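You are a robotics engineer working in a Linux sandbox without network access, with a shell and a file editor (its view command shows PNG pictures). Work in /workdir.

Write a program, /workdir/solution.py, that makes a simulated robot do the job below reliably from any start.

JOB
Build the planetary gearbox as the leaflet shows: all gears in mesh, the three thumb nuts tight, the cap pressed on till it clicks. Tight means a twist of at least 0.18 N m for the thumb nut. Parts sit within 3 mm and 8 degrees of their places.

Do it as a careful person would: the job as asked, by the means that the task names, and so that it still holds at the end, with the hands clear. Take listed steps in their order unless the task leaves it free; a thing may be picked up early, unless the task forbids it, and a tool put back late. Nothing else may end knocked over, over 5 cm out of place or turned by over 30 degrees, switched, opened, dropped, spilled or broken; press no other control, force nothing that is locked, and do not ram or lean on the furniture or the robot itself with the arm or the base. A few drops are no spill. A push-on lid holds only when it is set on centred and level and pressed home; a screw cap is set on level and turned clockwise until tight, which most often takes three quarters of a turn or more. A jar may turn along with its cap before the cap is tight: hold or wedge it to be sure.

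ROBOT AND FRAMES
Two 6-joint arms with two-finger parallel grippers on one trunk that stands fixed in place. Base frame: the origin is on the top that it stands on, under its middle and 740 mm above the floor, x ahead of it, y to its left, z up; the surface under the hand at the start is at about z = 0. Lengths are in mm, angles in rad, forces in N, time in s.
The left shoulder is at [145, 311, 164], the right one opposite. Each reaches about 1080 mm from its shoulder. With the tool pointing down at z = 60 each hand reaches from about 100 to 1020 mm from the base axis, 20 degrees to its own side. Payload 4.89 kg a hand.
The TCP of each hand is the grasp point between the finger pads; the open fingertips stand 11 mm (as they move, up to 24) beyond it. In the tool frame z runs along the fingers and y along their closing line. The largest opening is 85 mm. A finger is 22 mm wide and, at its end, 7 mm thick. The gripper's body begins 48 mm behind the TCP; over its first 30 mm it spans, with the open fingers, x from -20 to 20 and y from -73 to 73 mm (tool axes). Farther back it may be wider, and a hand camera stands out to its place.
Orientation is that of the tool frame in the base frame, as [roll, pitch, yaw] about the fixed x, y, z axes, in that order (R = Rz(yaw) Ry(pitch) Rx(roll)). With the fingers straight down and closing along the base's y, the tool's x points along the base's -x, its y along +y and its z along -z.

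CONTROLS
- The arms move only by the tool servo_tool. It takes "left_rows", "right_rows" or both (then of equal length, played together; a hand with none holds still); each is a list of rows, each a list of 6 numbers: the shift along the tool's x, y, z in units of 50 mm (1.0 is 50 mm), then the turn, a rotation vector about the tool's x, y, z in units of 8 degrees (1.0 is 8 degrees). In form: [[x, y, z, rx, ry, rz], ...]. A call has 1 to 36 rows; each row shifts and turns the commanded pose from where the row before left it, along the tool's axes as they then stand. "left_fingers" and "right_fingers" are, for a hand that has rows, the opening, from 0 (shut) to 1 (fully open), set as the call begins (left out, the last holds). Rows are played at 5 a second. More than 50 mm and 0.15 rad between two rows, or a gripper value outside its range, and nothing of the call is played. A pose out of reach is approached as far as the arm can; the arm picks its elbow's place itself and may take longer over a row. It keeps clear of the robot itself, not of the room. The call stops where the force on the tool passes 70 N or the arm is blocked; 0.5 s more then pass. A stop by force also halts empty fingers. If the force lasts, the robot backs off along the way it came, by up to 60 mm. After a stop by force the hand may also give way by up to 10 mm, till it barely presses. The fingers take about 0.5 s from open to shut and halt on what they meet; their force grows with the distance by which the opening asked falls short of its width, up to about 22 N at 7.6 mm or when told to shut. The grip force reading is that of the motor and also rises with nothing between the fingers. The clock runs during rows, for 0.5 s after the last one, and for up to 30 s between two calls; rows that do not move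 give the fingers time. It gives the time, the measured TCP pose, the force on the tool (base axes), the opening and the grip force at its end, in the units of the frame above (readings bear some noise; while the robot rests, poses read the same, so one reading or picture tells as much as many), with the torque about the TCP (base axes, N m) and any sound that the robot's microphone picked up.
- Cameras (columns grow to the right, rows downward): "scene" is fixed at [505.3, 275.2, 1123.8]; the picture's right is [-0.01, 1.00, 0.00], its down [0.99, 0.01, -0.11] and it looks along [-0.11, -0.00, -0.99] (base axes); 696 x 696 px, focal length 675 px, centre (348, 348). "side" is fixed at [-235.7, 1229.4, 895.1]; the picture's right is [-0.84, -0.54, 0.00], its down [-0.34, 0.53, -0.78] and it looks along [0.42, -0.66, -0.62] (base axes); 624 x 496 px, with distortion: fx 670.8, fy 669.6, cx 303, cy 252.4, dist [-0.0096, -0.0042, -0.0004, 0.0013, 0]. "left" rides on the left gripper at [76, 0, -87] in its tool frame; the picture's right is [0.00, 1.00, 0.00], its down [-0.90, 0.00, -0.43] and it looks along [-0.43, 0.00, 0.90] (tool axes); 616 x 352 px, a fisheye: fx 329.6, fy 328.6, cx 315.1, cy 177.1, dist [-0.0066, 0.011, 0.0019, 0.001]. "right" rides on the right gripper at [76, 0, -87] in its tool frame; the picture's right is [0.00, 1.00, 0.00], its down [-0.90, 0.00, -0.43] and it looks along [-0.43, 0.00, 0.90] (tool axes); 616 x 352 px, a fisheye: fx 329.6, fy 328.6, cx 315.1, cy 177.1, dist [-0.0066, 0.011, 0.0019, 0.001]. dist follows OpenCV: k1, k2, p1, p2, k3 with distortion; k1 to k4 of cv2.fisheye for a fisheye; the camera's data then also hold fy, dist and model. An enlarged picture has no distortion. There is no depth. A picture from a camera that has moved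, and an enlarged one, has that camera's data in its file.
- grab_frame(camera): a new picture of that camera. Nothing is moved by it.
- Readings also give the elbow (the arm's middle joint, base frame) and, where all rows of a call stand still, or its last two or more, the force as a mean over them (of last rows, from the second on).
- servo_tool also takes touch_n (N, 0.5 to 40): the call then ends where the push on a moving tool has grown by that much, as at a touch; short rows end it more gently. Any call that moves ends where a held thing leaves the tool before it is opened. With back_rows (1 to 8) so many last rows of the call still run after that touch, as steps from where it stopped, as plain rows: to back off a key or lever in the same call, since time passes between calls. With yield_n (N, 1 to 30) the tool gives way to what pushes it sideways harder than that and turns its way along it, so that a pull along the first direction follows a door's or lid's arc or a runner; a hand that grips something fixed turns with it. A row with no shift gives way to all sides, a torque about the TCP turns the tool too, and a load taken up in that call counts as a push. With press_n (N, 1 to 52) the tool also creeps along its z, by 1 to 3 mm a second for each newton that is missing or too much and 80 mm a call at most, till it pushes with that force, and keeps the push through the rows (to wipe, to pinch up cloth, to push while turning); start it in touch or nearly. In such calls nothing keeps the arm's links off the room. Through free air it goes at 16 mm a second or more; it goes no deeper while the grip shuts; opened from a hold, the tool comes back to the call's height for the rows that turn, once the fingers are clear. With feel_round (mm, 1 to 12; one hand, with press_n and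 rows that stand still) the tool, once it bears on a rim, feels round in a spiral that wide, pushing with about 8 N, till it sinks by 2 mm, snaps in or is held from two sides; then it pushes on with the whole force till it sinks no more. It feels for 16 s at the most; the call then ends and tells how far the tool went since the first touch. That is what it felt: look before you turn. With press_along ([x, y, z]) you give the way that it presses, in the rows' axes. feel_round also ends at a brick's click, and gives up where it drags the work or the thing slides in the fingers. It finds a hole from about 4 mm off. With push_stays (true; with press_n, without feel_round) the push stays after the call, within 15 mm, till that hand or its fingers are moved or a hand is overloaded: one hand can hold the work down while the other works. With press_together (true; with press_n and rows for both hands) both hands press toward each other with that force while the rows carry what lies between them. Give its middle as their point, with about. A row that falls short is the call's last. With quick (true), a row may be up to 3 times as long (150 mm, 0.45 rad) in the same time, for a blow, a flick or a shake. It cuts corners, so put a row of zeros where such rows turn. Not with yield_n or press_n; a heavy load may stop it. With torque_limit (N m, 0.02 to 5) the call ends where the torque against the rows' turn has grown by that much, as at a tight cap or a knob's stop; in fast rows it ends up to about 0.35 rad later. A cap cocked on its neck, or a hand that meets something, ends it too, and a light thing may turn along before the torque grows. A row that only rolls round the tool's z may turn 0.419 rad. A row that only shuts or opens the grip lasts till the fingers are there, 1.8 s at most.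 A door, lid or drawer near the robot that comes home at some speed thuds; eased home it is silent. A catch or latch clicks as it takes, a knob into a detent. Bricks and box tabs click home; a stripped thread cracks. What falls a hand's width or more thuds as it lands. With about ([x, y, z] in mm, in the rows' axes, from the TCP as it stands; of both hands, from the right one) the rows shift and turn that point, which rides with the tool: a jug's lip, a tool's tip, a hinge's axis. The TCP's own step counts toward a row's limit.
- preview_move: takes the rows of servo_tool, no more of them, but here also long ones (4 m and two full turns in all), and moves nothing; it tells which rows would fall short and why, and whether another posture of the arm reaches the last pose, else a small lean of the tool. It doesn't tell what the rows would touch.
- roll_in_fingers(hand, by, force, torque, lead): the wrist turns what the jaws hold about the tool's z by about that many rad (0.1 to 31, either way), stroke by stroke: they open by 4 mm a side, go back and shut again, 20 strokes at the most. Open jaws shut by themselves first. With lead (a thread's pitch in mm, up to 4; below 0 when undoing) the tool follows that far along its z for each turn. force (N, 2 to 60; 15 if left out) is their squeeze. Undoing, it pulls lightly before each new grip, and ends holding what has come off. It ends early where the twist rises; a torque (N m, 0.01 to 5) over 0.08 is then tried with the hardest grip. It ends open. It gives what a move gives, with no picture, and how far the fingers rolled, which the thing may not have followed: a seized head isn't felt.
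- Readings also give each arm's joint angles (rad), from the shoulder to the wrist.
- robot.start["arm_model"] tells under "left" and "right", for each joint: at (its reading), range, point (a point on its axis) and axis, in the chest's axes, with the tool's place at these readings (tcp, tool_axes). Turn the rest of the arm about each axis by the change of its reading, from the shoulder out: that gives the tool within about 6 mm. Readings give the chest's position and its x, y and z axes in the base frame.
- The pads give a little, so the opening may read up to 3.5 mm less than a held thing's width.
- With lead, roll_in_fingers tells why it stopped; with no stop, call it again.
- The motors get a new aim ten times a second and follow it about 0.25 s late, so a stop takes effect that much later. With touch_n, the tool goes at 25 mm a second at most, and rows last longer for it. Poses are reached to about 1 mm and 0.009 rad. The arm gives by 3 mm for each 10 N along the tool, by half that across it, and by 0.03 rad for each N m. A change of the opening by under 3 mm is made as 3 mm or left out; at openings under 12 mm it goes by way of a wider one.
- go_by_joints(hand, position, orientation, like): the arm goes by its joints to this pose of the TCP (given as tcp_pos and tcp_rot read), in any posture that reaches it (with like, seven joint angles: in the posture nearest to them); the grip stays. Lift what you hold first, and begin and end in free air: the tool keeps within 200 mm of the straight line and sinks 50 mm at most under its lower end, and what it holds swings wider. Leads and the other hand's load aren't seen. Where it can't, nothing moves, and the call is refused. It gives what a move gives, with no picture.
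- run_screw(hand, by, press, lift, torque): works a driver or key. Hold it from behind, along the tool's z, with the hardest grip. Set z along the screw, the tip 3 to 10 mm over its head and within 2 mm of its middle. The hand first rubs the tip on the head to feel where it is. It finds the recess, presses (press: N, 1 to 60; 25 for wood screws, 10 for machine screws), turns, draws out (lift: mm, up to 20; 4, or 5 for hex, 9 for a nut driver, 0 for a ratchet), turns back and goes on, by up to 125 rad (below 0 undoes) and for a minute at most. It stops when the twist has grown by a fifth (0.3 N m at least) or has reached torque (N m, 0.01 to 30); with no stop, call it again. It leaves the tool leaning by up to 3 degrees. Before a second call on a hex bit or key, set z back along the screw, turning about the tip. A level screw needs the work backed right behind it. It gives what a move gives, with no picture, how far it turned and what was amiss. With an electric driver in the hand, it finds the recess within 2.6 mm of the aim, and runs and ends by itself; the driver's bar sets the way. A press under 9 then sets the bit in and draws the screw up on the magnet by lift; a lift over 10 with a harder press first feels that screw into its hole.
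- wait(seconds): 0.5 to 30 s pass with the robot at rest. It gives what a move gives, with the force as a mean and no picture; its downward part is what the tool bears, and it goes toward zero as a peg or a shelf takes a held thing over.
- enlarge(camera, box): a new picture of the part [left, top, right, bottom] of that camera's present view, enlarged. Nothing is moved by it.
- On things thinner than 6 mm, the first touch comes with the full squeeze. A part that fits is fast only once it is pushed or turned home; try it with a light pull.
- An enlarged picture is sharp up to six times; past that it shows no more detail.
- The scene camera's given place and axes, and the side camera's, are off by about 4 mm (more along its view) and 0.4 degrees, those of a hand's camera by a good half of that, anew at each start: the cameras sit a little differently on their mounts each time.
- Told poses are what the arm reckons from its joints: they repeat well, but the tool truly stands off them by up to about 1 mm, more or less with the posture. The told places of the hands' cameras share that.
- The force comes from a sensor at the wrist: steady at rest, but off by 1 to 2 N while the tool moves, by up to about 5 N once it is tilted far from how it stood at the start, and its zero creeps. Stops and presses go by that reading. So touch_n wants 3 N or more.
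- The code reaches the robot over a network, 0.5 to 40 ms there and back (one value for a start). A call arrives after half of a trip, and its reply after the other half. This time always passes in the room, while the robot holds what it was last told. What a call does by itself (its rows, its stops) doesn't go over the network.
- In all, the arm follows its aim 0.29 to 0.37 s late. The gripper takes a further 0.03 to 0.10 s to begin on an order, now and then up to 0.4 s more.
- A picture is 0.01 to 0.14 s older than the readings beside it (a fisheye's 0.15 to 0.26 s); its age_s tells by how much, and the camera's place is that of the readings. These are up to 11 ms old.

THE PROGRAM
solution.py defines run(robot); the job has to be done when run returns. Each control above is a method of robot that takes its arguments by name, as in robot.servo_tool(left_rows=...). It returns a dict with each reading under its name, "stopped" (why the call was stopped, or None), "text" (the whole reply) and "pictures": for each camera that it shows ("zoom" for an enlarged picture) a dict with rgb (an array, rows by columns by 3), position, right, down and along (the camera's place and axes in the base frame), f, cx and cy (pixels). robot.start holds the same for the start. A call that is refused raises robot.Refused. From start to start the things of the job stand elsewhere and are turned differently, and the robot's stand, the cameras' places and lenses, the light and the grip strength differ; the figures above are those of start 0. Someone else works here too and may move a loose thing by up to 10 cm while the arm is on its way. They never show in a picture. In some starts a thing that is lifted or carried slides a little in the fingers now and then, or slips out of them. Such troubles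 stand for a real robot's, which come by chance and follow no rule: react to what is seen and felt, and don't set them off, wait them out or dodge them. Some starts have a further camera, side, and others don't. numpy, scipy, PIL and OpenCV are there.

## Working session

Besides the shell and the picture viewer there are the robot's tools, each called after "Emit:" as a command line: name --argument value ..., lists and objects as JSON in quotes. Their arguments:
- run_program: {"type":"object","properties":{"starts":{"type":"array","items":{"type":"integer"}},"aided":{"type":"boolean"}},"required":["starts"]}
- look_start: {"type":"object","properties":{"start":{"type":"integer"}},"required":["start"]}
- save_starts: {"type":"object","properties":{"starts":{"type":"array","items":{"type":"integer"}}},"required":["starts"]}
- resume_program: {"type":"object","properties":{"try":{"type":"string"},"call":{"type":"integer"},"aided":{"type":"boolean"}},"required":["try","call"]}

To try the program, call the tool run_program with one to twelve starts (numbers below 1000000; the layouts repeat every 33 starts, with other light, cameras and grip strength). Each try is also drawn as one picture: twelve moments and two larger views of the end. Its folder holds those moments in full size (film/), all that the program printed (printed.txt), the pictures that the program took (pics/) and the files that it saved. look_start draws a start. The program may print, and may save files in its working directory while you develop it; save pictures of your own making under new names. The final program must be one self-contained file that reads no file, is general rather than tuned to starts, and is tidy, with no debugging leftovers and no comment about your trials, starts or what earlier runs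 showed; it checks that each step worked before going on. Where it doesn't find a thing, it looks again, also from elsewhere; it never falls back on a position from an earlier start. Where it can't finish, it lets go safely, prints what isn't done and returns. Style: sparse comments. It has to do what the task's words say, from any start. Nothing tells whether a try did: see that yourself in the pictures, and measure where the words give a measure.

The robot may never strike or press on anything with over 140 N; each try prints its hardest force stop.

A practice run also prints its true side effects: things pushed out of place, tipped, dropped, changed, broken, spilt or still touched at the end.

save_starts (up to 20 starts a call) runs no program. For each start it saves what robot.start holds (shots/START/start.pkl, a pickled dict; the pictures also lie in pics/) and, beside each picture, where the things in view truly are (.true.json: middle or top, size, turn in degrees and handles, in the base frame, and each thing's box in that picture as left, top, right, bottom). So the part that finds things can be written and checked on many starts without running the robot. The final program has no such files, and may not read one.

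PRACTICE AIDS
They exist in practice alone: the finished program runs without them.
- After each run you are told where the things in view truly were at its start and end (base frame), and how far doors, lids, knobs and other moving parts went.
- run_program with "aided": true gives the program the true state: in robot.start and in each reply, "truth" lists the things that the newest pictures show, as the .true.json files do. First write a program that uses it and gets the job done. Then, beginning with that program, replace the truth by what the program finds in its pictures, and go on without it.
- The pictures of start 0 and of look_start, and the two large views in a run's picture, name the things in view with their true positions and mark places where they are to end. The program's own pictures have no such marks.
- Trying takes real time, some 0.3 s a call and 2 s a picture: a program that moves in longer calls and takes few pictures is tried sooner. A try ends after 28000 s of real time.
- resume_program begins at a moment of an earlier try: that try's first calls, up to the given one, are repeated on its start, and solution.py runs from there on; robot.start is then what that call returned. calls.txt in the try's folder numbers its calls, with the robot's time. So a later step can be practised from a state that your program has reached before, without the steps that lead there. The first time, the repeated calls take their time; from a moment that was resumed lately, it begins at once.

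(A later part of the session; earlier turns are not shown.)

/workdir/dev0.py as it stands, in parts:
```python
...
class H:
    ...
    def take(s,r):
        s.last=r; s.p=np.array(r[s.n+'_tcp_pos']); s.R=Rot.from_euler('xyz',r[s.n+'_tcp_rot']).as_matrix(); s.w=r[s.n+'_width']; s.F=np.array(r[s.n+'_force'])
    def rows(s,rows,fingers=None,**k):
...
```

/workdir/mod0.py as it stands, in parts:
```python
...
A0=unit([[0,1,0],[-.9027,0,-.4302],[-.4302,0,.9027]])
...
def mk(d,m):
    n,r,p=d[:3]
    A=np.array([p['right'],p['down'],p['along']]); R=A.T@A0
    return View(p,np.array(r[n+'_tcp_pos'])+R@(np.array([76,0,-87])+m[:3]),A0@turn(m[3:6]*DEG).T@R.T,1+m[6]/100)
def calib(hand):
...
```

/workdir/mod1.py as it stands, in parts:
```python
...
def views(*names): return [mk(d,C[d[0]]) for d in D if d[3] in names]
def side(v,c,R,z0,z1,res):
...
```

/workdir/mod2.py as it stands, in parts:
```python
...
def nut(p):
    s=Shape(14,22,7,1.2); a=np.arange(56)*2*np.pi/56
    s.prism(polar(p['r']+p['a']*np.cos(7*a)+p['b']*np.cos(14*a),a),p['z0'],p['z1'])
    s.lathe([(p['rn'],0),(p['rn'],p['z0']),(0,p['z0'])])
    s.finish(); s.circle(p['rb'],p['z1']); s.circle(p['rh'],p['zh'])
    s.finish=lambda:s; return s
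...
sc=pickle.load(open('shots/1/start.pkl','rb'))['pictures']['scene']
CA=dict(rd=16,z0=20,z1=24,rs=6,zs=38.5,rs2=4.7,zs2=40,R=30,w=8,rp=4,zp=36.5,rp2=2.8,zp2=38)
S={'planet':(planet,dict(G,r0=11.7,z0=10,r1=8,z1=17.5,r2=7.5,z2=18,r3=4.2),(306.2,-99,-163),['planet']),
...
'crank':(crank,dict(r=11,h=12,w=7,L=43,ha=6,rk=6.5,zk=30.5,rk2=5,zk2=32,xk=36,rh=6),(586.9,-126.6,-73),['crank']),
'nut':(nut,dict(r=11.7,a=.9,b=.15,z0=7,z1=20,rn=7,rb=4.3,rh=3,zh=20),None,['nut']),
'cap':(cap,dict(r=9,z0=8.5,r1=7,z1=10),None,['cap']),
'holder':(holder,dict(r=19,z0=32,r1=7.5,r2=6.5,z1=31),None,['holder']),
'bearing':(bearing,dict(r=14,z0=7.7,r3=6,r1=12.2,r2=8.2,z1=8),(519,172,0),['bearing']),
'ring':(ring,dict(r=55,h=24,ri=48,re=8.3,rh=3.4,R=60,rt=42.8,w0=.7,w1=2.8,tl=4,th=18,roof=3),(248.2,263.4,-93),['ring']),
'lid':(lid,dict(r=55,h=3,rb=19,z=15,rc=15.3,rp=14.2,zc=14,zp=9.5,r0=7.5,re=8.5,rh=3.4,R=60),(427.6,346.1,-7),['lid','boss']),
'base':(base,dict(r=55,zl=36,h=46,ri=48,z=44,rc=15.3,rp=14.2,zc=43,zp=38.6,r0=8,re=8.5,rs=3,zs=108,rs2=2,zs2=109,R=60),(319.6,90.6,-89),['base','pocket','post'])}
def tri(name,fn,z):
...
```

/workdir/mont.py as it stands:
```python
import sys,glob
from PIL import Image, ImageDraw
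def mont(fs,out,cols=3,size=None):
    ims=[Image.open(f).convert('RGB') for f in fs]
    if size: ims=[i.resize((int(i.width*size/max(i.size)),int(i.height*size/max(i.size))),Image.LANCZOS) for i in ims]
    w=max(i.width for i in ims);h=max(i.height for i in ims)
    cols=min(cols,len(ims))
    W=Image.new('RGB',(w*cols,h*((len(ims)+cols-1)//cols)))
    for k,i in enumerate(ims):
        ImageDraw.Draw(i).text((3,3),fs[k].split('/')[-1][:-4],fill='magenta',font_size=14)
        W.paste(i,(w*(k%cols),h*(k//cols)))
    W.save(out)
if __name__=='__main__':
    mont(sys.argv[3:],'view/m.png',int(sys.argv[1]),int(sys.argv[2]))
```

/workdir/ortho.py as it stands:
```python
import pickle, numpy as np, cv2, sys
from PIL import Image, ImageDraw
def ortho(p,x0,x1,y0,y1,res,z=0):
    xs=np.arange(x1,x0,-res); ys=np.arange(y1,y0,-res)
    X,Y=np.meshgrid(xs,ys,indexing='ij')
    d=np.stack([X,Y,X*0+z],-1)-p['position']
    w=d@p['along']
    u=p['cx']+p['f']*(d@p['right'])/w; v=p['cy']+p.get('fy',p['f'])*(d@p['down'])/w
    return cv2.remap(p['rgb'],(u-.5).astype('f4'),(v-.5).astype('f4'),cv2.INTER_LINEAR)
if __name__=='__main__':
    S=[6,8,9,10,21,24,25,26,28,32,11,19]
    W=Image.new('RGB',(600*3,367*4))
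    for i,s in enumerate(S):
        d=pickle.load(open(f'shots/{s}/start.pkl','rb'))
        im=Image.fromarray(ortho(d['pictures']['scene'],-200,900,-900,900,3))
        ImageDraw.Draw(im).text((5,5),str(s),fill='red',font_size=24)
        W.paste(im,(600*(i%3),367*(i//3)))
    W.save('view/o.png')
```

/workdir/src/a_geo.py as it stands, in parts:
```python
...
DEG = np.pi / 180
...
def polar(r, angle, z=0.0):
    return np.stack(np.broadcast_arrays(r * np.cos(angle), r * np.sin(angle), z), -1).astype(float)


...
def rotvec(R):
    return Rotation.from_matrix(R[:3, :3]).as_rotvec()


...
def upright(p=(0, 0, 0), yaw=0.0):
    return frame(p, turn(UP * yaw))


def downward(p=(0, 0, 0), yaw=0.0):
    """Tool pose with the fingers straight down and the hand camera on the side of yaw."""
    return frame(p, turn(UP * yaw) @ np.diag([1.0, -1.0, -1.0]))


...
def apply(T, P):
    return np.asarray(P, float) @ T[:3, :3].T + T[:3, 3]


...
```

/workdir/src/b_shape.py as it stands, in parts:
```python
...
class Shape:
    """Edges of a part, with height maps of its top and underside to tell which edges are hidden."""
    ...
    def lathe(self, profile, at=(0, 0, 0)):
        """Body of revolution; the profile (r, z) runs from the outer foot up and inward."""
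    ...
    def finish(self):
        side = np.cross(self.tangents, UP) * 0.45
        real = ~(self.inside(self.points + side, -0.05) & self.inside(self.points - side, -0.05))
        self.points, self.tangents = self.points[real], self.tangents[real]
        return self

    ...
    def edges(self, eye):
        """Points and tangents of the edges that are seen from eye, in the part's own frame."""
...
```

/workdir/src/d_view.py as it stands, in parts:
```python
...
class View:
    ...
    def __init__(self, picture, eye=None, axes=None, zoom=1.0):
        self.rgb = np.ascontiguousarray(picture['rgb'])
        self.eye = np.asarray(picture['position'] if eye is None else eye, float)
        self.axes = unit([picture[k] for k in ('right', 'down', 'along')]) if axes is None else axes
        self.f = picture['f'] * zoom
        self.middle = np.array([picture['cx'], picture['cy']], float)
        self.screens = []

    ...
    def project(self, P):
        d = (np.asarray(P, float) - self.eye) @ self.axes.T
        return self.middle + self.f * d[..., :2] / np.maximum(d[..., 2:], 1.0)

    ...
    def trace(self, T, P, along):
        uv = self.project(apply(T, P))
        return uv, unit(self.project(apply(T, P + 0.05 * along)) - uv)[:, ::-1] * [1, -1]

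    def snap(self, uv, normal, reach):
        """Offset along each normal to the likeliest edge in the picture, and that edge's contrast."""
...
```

View /workdir/view/m.png

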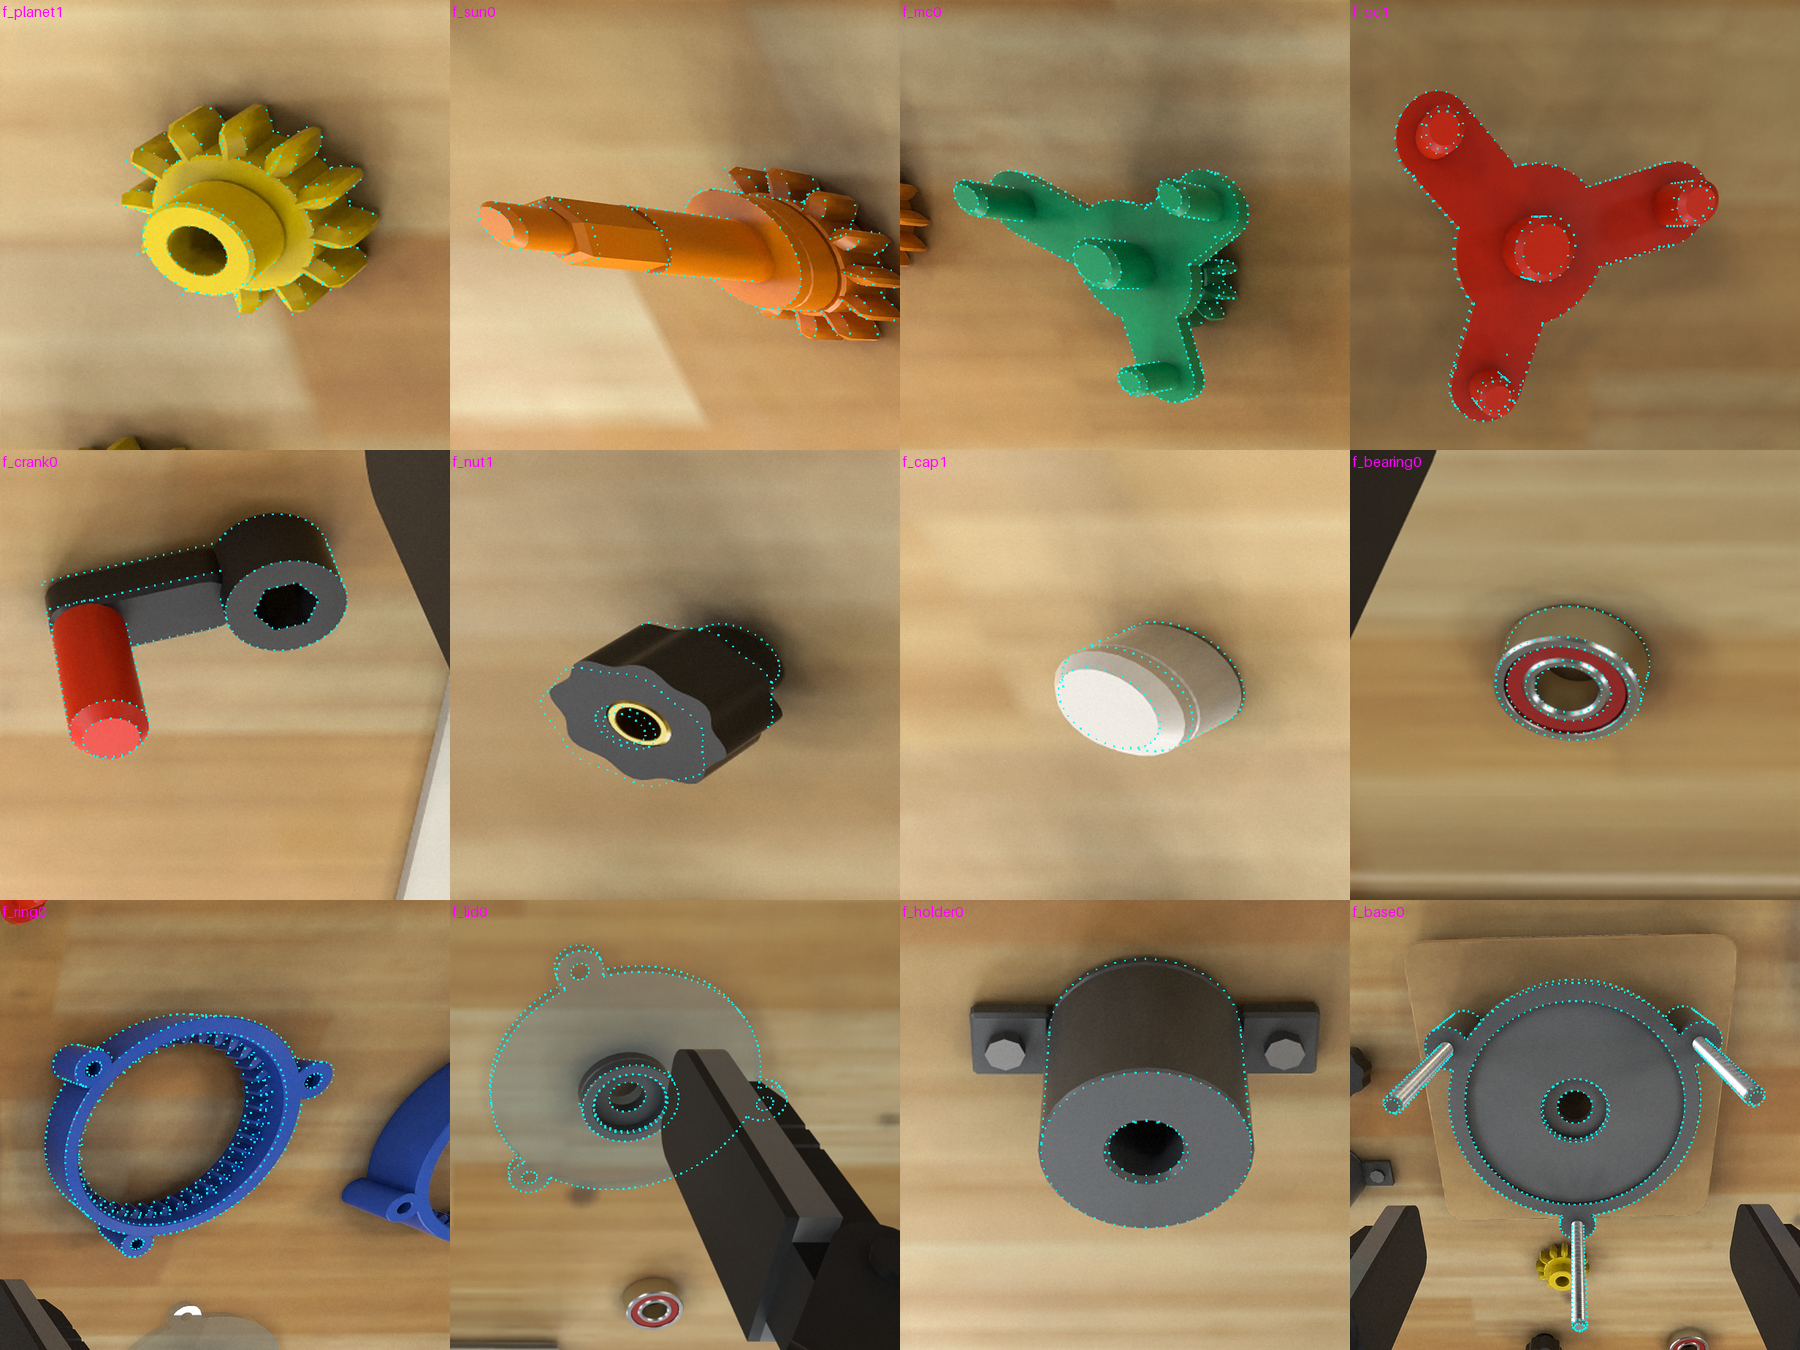

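```bash
cd /workdir; python3 - <<'EOF'
s=open('mod2.py').read()
s=s.replace("r=11.7,a=.9,b=.15,z0=7,z1=20,rn=7,rb=4.3,rh=3,zh=20","r=11.7,a=.8,b=.15,z0=7,z1=17,rn=7,rb=4.3,rh=3,zh=17")
s=s.replace("r=9,z0=8.5,r1=7,z1=10","r=9,z0=9.8,r1=7,z1=11.2")
s=s.replace("z0=20,z1=24,rs=6,zs=38.5,rs2=4.7,zs2=40,R=30,w=8,rp=4,zp=36.5,rp2=2.8,zp2=38","z0=18.5,z1=23.5,rs=6,zs=37.3,rs2=4.6,zs2=38.8,R=30,w=8,rp=4,zp=38.3,rp2=2.8,zp2=39.7").replace("v+7*(k","v+7.5*(k")
s=s.replace("h=24,ri=48,re=8.3","h=23.6,ri=48,re=8.4").replace("r=55,h=3,rb=19,z=15,rc=15.3","r=55,h=4,rb=19,z=15,rc=15.3")
open('mod2.py','w').write(s)
EOF
python3 mod2.py nut cap oc mc ring lid; python3 - <<'EOF'
from mod1 import *
ims=[side(views('nut')[1],np.array([357.1,-215.8,0]),16,-5,27,.07),side(views('cap')[1],np.array([300,-187,0]),16,-8,24,.07),side(views('sun')[0],np.array([158.28,-150.25,0]),32,-4,60,.14)]
for i,im in enumerate(ims): im.save(f'view/s{i}.png')
EOF
python3 mont.py 4 450 view/f_{nut1,cap1,ring1,lid1,lid5,base9}.png view/s[02].png
```

```text
nut [ 357.46 -215.85   44.54] r=11.96 a=0.64 b=0.03 z0=7.07 z1=17.10 rn=6.97 rb=4.27 rh=3.29 zh=17.71 rms 0.120
cap [ 300.07 -187.05    0.  ] r=9.00 z0=9.95 r1=6.99 z1=12.00 rms 0.089
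oc [ 121.36  174.71 -164.16] rd=16.08 z0=25.92 z1=29.93 rs=6.04 zs=44.33 rs2=4.60 zs2=45.80 R=30.07 w=8.10 rp=4.03 zp=45.34 rp2=2.79 zp2=46.63 rms 0.088
mc [ 176.1   -59.36 -150.08] rd=16.00 z0=18.49 z1=23.51 rs=6.00 zs=37.14 rs2=4.60 zs2=38.55 R=30.00 w=8.04 rp=4.00 zp=38.27 rp2=2.83 zp2=39.72 tl=-0.82 th=9.59 rms 0.100
ring [247.95 263.23 -93.36] r=55.04 h=22.74 ri=48.14 re=8.37 rh=3.27 R=60.15 rt=42.82 w0=0.66 w1=3.18 tl=2.96 th=17.25 roof=3.06 rms 0.341
lid [428.23 345.73  -6.99] r=54.93 h=4.71 rb=18.97 z=14.16 rc=14.66 rp=14.24 zc=13.50 zp=9.60 r0=7.38 re=8.82 rh=3.41 R=59.85 rms 0.201
```

View /workdir/view/m.png

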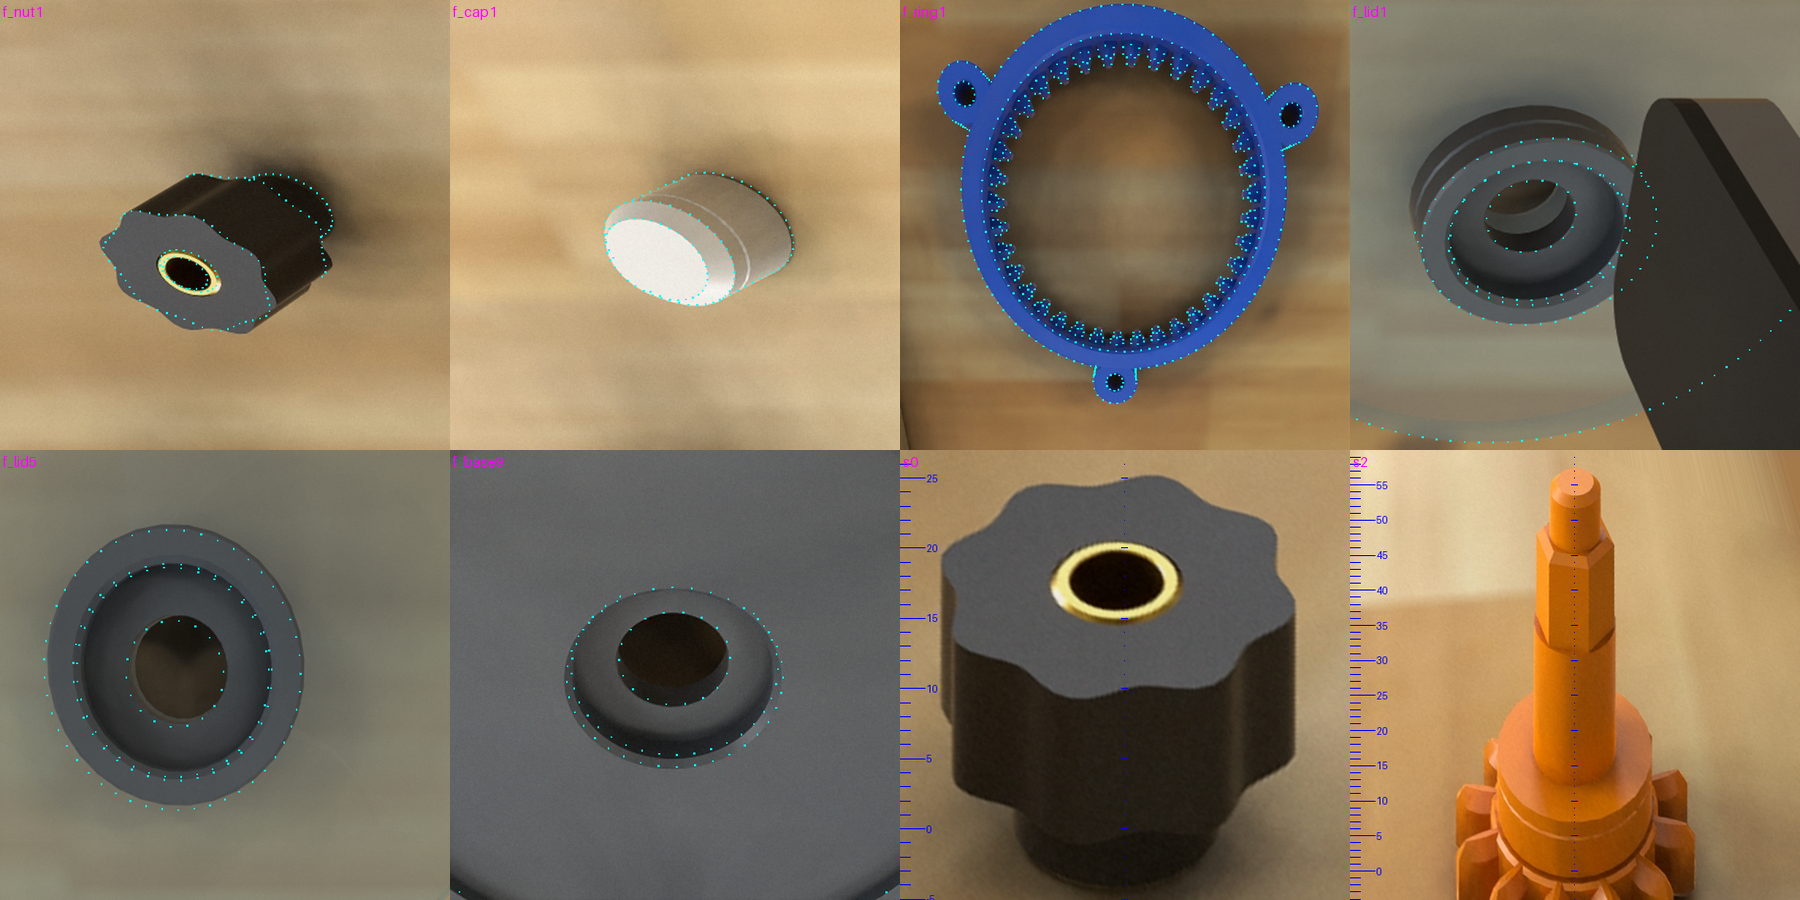

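```bash
cd /workdir; cat > mod3.py <<'EOF'
from mod0 import *
EARS=np.radians([90,210,330])
s=Shape(70,110,3,2.); s.lathe([(55,35.4),(55,45.8),(48,45.8),(48,43.4),(15.15,43.4),(14.15,42.4),(14.15,38.4),(7.95,38.4)])
for a in EARS: s.lathe([(8.9,10),(8.9,45.8),(2.9,45.8),(2.9,107.3),(2,108.4),(0,108.4)],polar(60,a))
s.finish()
def go(ds,B,tag):
    M=[]
    for d in ds:
        v=mk(d,np.zeros(7)); x=np.r_[B[:2],0,B[2]]
        for w in (14,10,8,5,3,2):
            T=upright(x[:3],x[3]*DEG)
            if w in(14,3): P,t=v.edges(s,T)
            uv,n=v.trace(T,P,t); o,c=v.snap(uv,n,w); q=uv+o[:,None]*n; c=c*c/(c*c+9)
            x=least_squares(lambda x:np.sum((v.project(apply(upright(x[:3],x[3]*DEG),P))-q)*n,1)*c,x,loss='cauchy',f_scale=w/3).x
        M.append((P,q,n,c))
    def r1(d,m,x,dp=0): P,q,n,c=m; return np.sum((mk(d,x).project(apply(upright(x[7:10]+dp,x[10]*DEG),P))-q)*n,1)*c
    x=np.r_[np.zeros(7),B[:2],0,B[2]]
    x=least_squares(lambda x:np.r_[np.concatenate([r1(d,m,x) for d,m in zip(ds,M)]),x[9]*3,x[6]*1000],x,loss='soft_l1',f_scale=.5).x
    print(tag,x)
    for d,m in zip(ds,M):
        e=least_squares(lambda e:r1(d,m,x+np.r_[np.zeros(10),e[3]],e[:3]),np.zeros(4),loss='cauchy',f_scale=.5).x
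        n=d[0]; A=np.array([d[2][k] for k in('right','down','along')]); R=A.T@A0
        dr=np.degrees(rotvec(Rotation.from_euler('xyz',d[1][n+'_tcp_rot']).as_matrix()@R.T))
        print('  ',(np.array(d[1][n+'_tcp_pos'])-[*B[:2],0]).round().astype(int),np.degrees(rotvec(R@downward(yaw=np.pi)[:3,:3].T)).round().astype(int),'err',e,'cam-tcp',d[2]['position']-d[1][n+'_tcp_pos']-R@[75.7,0,-87],'dr',dr)
D6=pickle.load(open('runs/006_start1/cal.pkl','rb'))
for h in ('right','left'): go([d for d in D6 if d[0]==h]+[d for d in D if d[0]==h and d[3]=='base'],(319.6,90.6,-89.1),h)
EOF
python3 mod3.py
```

```text
right [  0.67  -0.57  -1.27  -0.29  -0.12   0.2   -0.   319.47  90.29   0.07 -89.07]
   [  5   1 141] [0 0 0] err [-0.01  0.09  0.08  0.06] cam-tcp [ 0.04 -1.15  1.04] dr [ 0.1  -0.04 -0.01]
   [  6   0 200] [0 0 0] err [ 0.11 -0.18 -0.18  0.06] cam-tcp [-0.14 -0.81  1.47] dr [ 0.09 -0.03 -0.02]
   [  5  50 140] [0 0 0] err [-0.13 -0.02  0.28  0.02] cam-tcp [ 0.33 -0.96  0.94] dr [ 0.01 -0.05 -0.03]
   [  6 -49 139] [0 0 0] err [ 0.05  0.15 -0.26  0.11] cam-tcp [ 0.03 -1.34  1.15] dr [ 0.09 -0.04 -0.01]
   [-24   0 140] [0 0 0] err [-0.04  0.06  0.17  0.04] cam-tcp [-0.01 -1.19  1.19] dr [ 0.08 -0.01 -0.03]
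   [  5   0 140] [ 0  0 60] err [-0.05 -0.04  0.1   0.03] cam-tcp [ 0.23 -0.93  1.41] dr [-0.01 -0.02 -0.02]
   [  5   0 140] [  0   0 120] err [-0.03 -0.05  0.12 -0.09] cam-tcp [ 0.28 -0.98  1.51] dr [ 0.03  0.   -0.01]
   [  5   0 140] [   0    0 -180] err [-0.09 -0.13 -0.01 -0.01] cam-tcp [ 0.04 -0.91  1.37] dr [ 0.07 -0.09  0.02]
   [  5   0 200] [   0    0 -180] err [-0.05 -0.24 -0.15 -0.12] cam-tcp [ 0.03 -1.16  1.57] dr [ 0.06 -0.09  0.06]
   [  6   1 170] [ 0  0 90] err [ 0.06  0.01 -0.09 -0.05] cam-tcp [ 0.15 -1.19  1.37] dr [ 0.08 -0.06 -0.05]
   [  5   1 139] [  0   0 -60] err [ 0.04 -0.09 -0.05 -0.05] cam-tcp [-0.1  -0.94  1.68] dr [ 0.   -0.05  0.  ]
   [  5   0 140] [   0    0 -110] err [-0.08  0.16 -0.02 -0.15] cam-tcp [ 0.08 -0.94  1.48] dr [ 0.06 -0.02  0.06]
   [  5   0 140] [0 0 0] err [-0.07  0.09 -0.13  0.11] cam-tcp [ 0.04 -1.35  1.37] dr [ 0.04 -0.06  0.05]
   [  0   0 140] [0 0 0] err [-0.04 -0.08  0.15  0.05] cam-tcp [ 0.09 -0.96  1.29] dr [ 0.02 -0.01 -0.01]
   [  0   0 220] [0 0 0] err [-0.24 -0.06 -0.2   0.06] cam-tcp [ 0.39 -1.05  1.51] dr [ 0.03 -0.07  0.01]
   [  0   1 160] [-20   0   0] err [ 0.12 -0.03  0.15  0.03] cam-tcp [ 0.01 -1.01  1.17] dr [ 0.09 -0.07 -0.02]
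   [  0   0 160] [20  0  0] err [ 0.06  0.1  -0.01 -0.02] cam-tcp [-0.03 -1.23  1.08] dr [ 0.03 -0.04  0.07]
   [  0   0 160] [ 0 20  0] err [0.1  0.03 0.14 0.02] cam-tcp [ 0.05 -1.13  1.09] dr [ 0.03 -0.08  0.01]
   [  0   0 140] [ 0  0 90] err [ 0.02  0.16 -0.17 -0.04] cam-tcp [ 0.24 -1.04  1.47] dr [ 0.03 -0.04 -0.  ]
   [  0   0 139] [  0   0 180] err [ 0.07  0.07 -0.16 -0.08] cam-tcp [-0.   -1.22  1.57] dr [0.   0.03 0.06]
left [ -2.07   0.94   2.93   0.17  -0.04   0.08  -0.   319.66  90.96   0.15 -89.01]
   [  6   0 141] [0 0 0] err [ 0.05 -0.08  0.01  0.04] cam-tcp [ 0.2  -0.32 -0.98] dr [-0.01 -0.06 -0.05]
   [  5   0 200] [0 0 0] err [-0.18  0.03  0.15  0.01] cam-tcp [ 0.33 -0.22 -1.16] dr [-0.01 -0.05 -0.05]
   [  5  50 140] [0 0 0] err [-0.07 -0.03  0.14 -0.01] cam-tcp [ 0.41 -0.17 -1.08] dr [ 0.01 -0.06 -0.04]
   [  6 -49 140] [0 0 0] err [ 0.19  0.22 -0.04  0.1 ] cam-tcp [ 0.23 -0.2  -0.96] dr [-0.02 -0.05 -0.05]
   [-25   0 140] [0 0 0] err [ 0.04 -0.12  0.09  0.03] cam-tcp [ 0.01 -0.32 -0.98] dr [-0.01 -0.06 -0.05]
   [  5   0 140] [  0   0 -60] err [-0.   -0.07 -0.05 -0.03] cam-tcp [-0.1  -0.14 -0.89] dr [-0.01 -0.05  0.04]
   [  5   0 140] [   0    0 -120] err [-0.   -0.15 -0.04 -0.  ] cam-tcp [ 0.17 -0.31 -0.92] dr [ 0.07 -0.02  0.03]
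   [  5   0 140] [  0   1 180] err [ 0.07 -0.08 -0.11  0.04] cam-tcp [ 0.17 -0.06 -0.87] dr [-0.02 -0.02  0.03]
   [  6   0 200] [  0   0 180] err [ 0.09 -0.18 -0.02 -0.03] cam-tcp [ 0.06  0.05 -0.74] dr [-0.   -0.06  0.02]
   [  5   1 170] [  0   0 -90] err [ 0.03  0.02 -0.05 -0.06] cam-tcp [-0.07 -0.22 -0.74] dr [ 0.05 -0.04  0.05]
   [  5   1 140] [ 0  0 60] err [ 0.01  0.22 -0.01  0.04] cam-tcp [ 0.25 -0.41 -1.13] dr [ 0.05 -0.04 -0.01]
   [  5   1 140] [  0   0 110] err [ 0.08  0.09  0.04 -0.01] cam-tcp [ 0.08 -0.09 -0.98] dr [-0.02 -0.01  0.1 ]
   [  5   1 140] [0 0 0] err [0.04 0.11 0.02 0.08] cam-tcp [ 0.03 -0.4  -1.39] dr [ 0.12 -0.03 -0.04]
   [  1   0 140] [0 0 0] err [-0.12  0.02 -0.15  0.03] cam-tcp [ 0.04 -0.27 -0.85] dr [ 0.06 -0.04  0.04]
   [  0   1 220] [0 0 0] err [-0.04  0.08  0.13 -0.02] cam-tcp [ 0.11 -0.33 -1.17] dr [ 0.04 -0.06  0.03]
   [  0   0 159] [-20   0   0] err [-0.16 -0.1  -0.01  0.06] cam-tcp [ 0.43 -0.14 -0.82] dr [0.04 0.04 0.01]
   [  0   0 161] [20  0  0] err [ 0.17 -0.13  0.01 -0.04] cam-tcp [ 0.01 -0.18 -1.27] dr [ 0.07  0.02 -0.05]
   [  0   0 160] [ 0 20  0] err [-0.02  0.02 -0.06 -0.01] cam-tcp [ 0.2  -0.13 -0.92] dr [ 0.03 -0.08 -0.01]
   [  0   0 141] [  0   0 -90] err [-0.08  0.2   0.09  0.02] cam-tcp [ 0.12 -0.26 -0.82] dr [ 0.02 -0.09 -0.02]
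   [  0   0 140] [   0    0 -180] err [-0.03  0.15  0.12  0.05] cam-tcp [ 0.09 -0.39 -1.12] dr [ 0.03 -0.02  0.02]
```

```bash
cd /workdir; python3 -c "
import pickle,numpy as np
pickle.dump({'right':np.array([.67,-.57,-1.27,-.29,-.12,.2,0]),'left':np.array([-2.07,.94,2.93,.17,-.04,.08,0])},open('mount7.pkl','wb'))"; sed -i 's/z0=7,z1=17,rn=7,rb=4.3,rh=3,zh=17/z0=6,z1=18,rn=7,rb=4.3,rh=3.2,zh=18/; s/r=55,h=4,rb=19/r=55,h=3,rb=19/; s/zc=43,zp=38.6/zc=42.4,zp=38.4/;s/h=46,ri=48,z=44/h=45.8,ri=48,z=43.4/' mod2.py; python3 mod2.py;  python3 mont.py 4 400 view/f_{nut1,ring0,lid1,lid5}.png
```

```text
planet [ 305.71  -99.21 -163.4 ] w0=1.87 w1=2.04 w2=1.62 w3=0.75 rt=17.21 tl=-0.56 th=10.47 roof=2.31 r0=11.90 z0=9.46 r1=8.01 z1=17.46 r2=7.57 z2=18.01 r3=4.26 rms 0.097
sun [ 158.06 -150.15 -136.28] w0=1.90 w1=2.04 w2=1.61 w3=0.77 rt=17.22 tl=0.72 th=9.75 roof=1.34 r0=11.43 z0=16.78 r1=5.81 z1=36.33 rh=5.70 z2=46.72 r2=3.63 z3=55.07 r3=2.61 z4=56.08 rms 0.104
mc [ 176.    -59.36 -150.12] rd=16.00 z0=18.77 z1=23.78 rs=6.02 zs=37.45 rs2=4.60 zs2=38.88 R=29.99 w=8.04 rp=4.01 zp=38.58 rp2=2.82 zp2=40.00 tl=-0.65 th=9.77 rms 0.099
oc [ 121.24  174.47 -163.93] rd=16.04 z0=24.80 z1=29.84 rs=6.06 zs=43.53 rs2=4.63 zs2=45.18 R=30.14 w=8.08 rp=4.06 zp=44.88 rp2=2.80 zp2=46.19 rms 0.075
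crank [ 586.42 -126.72  -73.13] r=10.94 h=11.69 w=6.76 L=42.47 ha=6.43 rk=7.01 zk=29.50 rk2=5.07 zk2=31.74 xk=36.02 rh=5.93 rms 0.144
nut [ 357.44 -216.2    29.08] r=11.85 a=0.50 b=0.18 z0=5.58 z1=17.41 rn=7.34 rb=4.00 rh=3.35 zh=17.05 rms 0.121
cap [ 299.67 -187.08    0.  ] r=8.99 z0=10.00 r1=6.98 z1=12.00 rms 0.081
holder [375.5  -50.88  -0.  ] r=19.47 z0=30.82 r1=7.46 r2=6.93 z1=31.09 rms 0.133
bearing [519.21 171.45   0.  ] r=13.87 z0=7.32 r3=6.12 r1=11.72 r2=8.23 z1=7.66 rms 0.112
ring [247.88 263.   -93.21] r=55.03 h=22.90 ri=47.96 re=8.45 rh=3.31 R=60.08 rt=42.83 w0=0.65 w1=3.58 tl=3.34 th=17.20 roof=2.64 rms 0.237
lid [427.82 345.78  -6.79] r=54.98 h=4.88 rb=18.94 z=14.49 rc=15.04 rp=14.14 zc=13.70 zp=9.74 r0=7.39 re=8.85 rh=3.41 R=59.87 rms 0.154
base [319.6   90.59 -89.1 ] r=54.93 zl=36.07 h=45.71 ri=48.07 z=43.35 rc=15.12 rp=14.54 zc=41.33 zp=38.25 r0=7.93 re=8.92 rs=2.84 zs=107.20 rs2=2.00 zs2=108.46 R=60.04 rms 0.281
```

View /workdir/view/m.png

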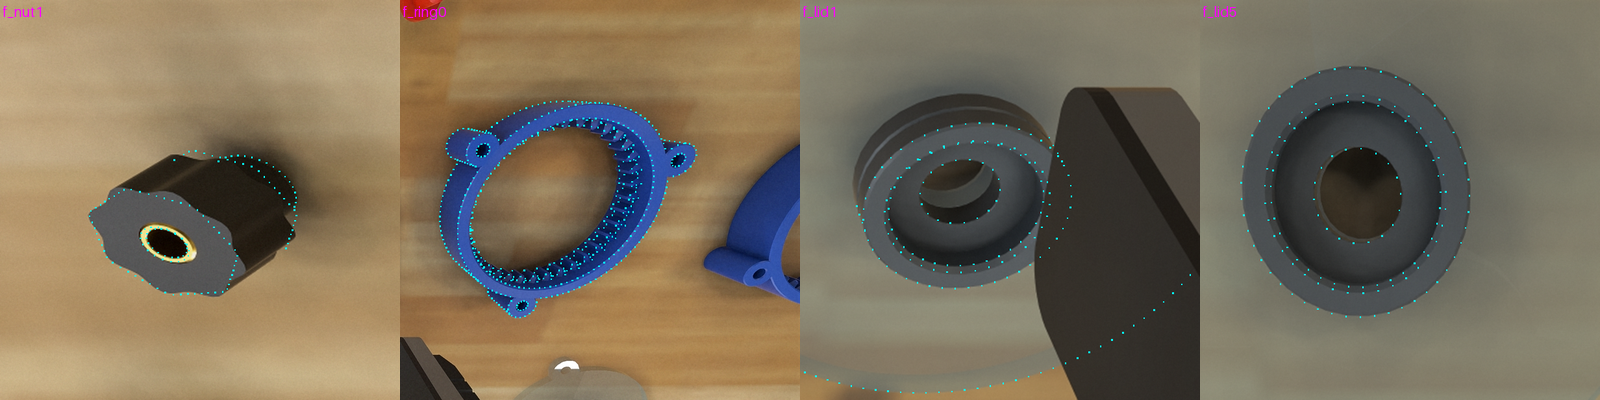

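```bash
cd /workdir; sed -i 's/a=np.arange(56)\*2\*np.pi\/56/a=np.arange(64)*2*np.pi\/64/; s/np.cos(7\*a)/np.cos(8*a)/; s/np.cos(14\*a)/np.cos(16*a)/; s/z0=6,z1=18,rn=7,rb=4.3,rh=3.2,zh=18/z0=6.5,z1=17.3,rn=7,rb=4.3,rh=3.2,zh=17.5/' mod2.py; python3 mod2.py nut
python3 - <<'EOF'
import pickle,numpy as np
np.set_printoptions(precision=1,suppress=True)
def ray(p,u,v):
    d=p['along']+p['right']*(u-p['cx'])/p['f']+p['down']*(v-p['cy'])/p.get('fy',p['f']); return p['position'],d/np.linalg.norm(d)
def tri(rs):
    A=sum(np.eye(3)-np.outer(d,d) for o,d in rs); b=sum((np.eye(3)-np.outer(d,d))@o for o,d in rs); return np.linalg.solve(A,b)
def pl(r,z=0): return r[0]+r[1]*(z-r[0][2])/r[1][2]
P=pickle.load(open('shots/1/start.pkl','rb'))['pictures']
print('top',tri([ray(P['scene'],77,127),ray(P['side'],523,472)]),tri([ray(P['scene'],363,45),ray(P['side'],138,400)]))
print('bottom',pl(ray(P['scene'],155,285)),pl(ray(P['scene'],387,213)))
P=pickle.load(open('shots/0/start.pkl','rb'))['pictures']
print('0 bottom',pl(ray(P['scene'],277,487)),pl(ray(P['scene'],527,436)))
print('left board top corner', tri([ray(P['side'],100,291),ray(P['left'],497,0)]), pl(ray(P['side'],198,441)),pl(ray(P['side'],146,478)))
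EOF
python3 - <<'EOF'
from ortho import *
S=[0,2,3,4,7,12,13,14,16,17,18,23,27,29,30,31]
W=Image.new('RGB',(500*4,306*4))
for i,s in enumerate(S):
    d=pickle.load(open(f'shots/{s}/start.pkl','rb'))
    im=Image.fromarray(ortho(d['pictures']['scene'],-200,900,-900,900,3.6))
    ImageDraw.Draw(im).text((5,5),str(s),fill='red',font_size=24)
    W.paste(im,(500*(i%4),306*(i//4)))
W.save('view/o.png')
EOF
```

```text
nut [ 357.41 -216.08   15.44] r=12.25 a=0.80 b=-0.00 z0=6.95 z1=16.98 rn=7.34 rb=4.56 rh=3.36 zh=17.13 rms 0.087
top [742.7 327.3 265.8] [737.7 -90.6 259.7]
bottom [592.1 330.3   0. ] [586.3 -89.4   0. ]
0 bottom [612.7 160.4   0. ] [523.9 571.    0. ]
left board top corner [438.8 725.1 185. ] [249.4 777.   -0. ] [273.1 870.3   0. ]
```

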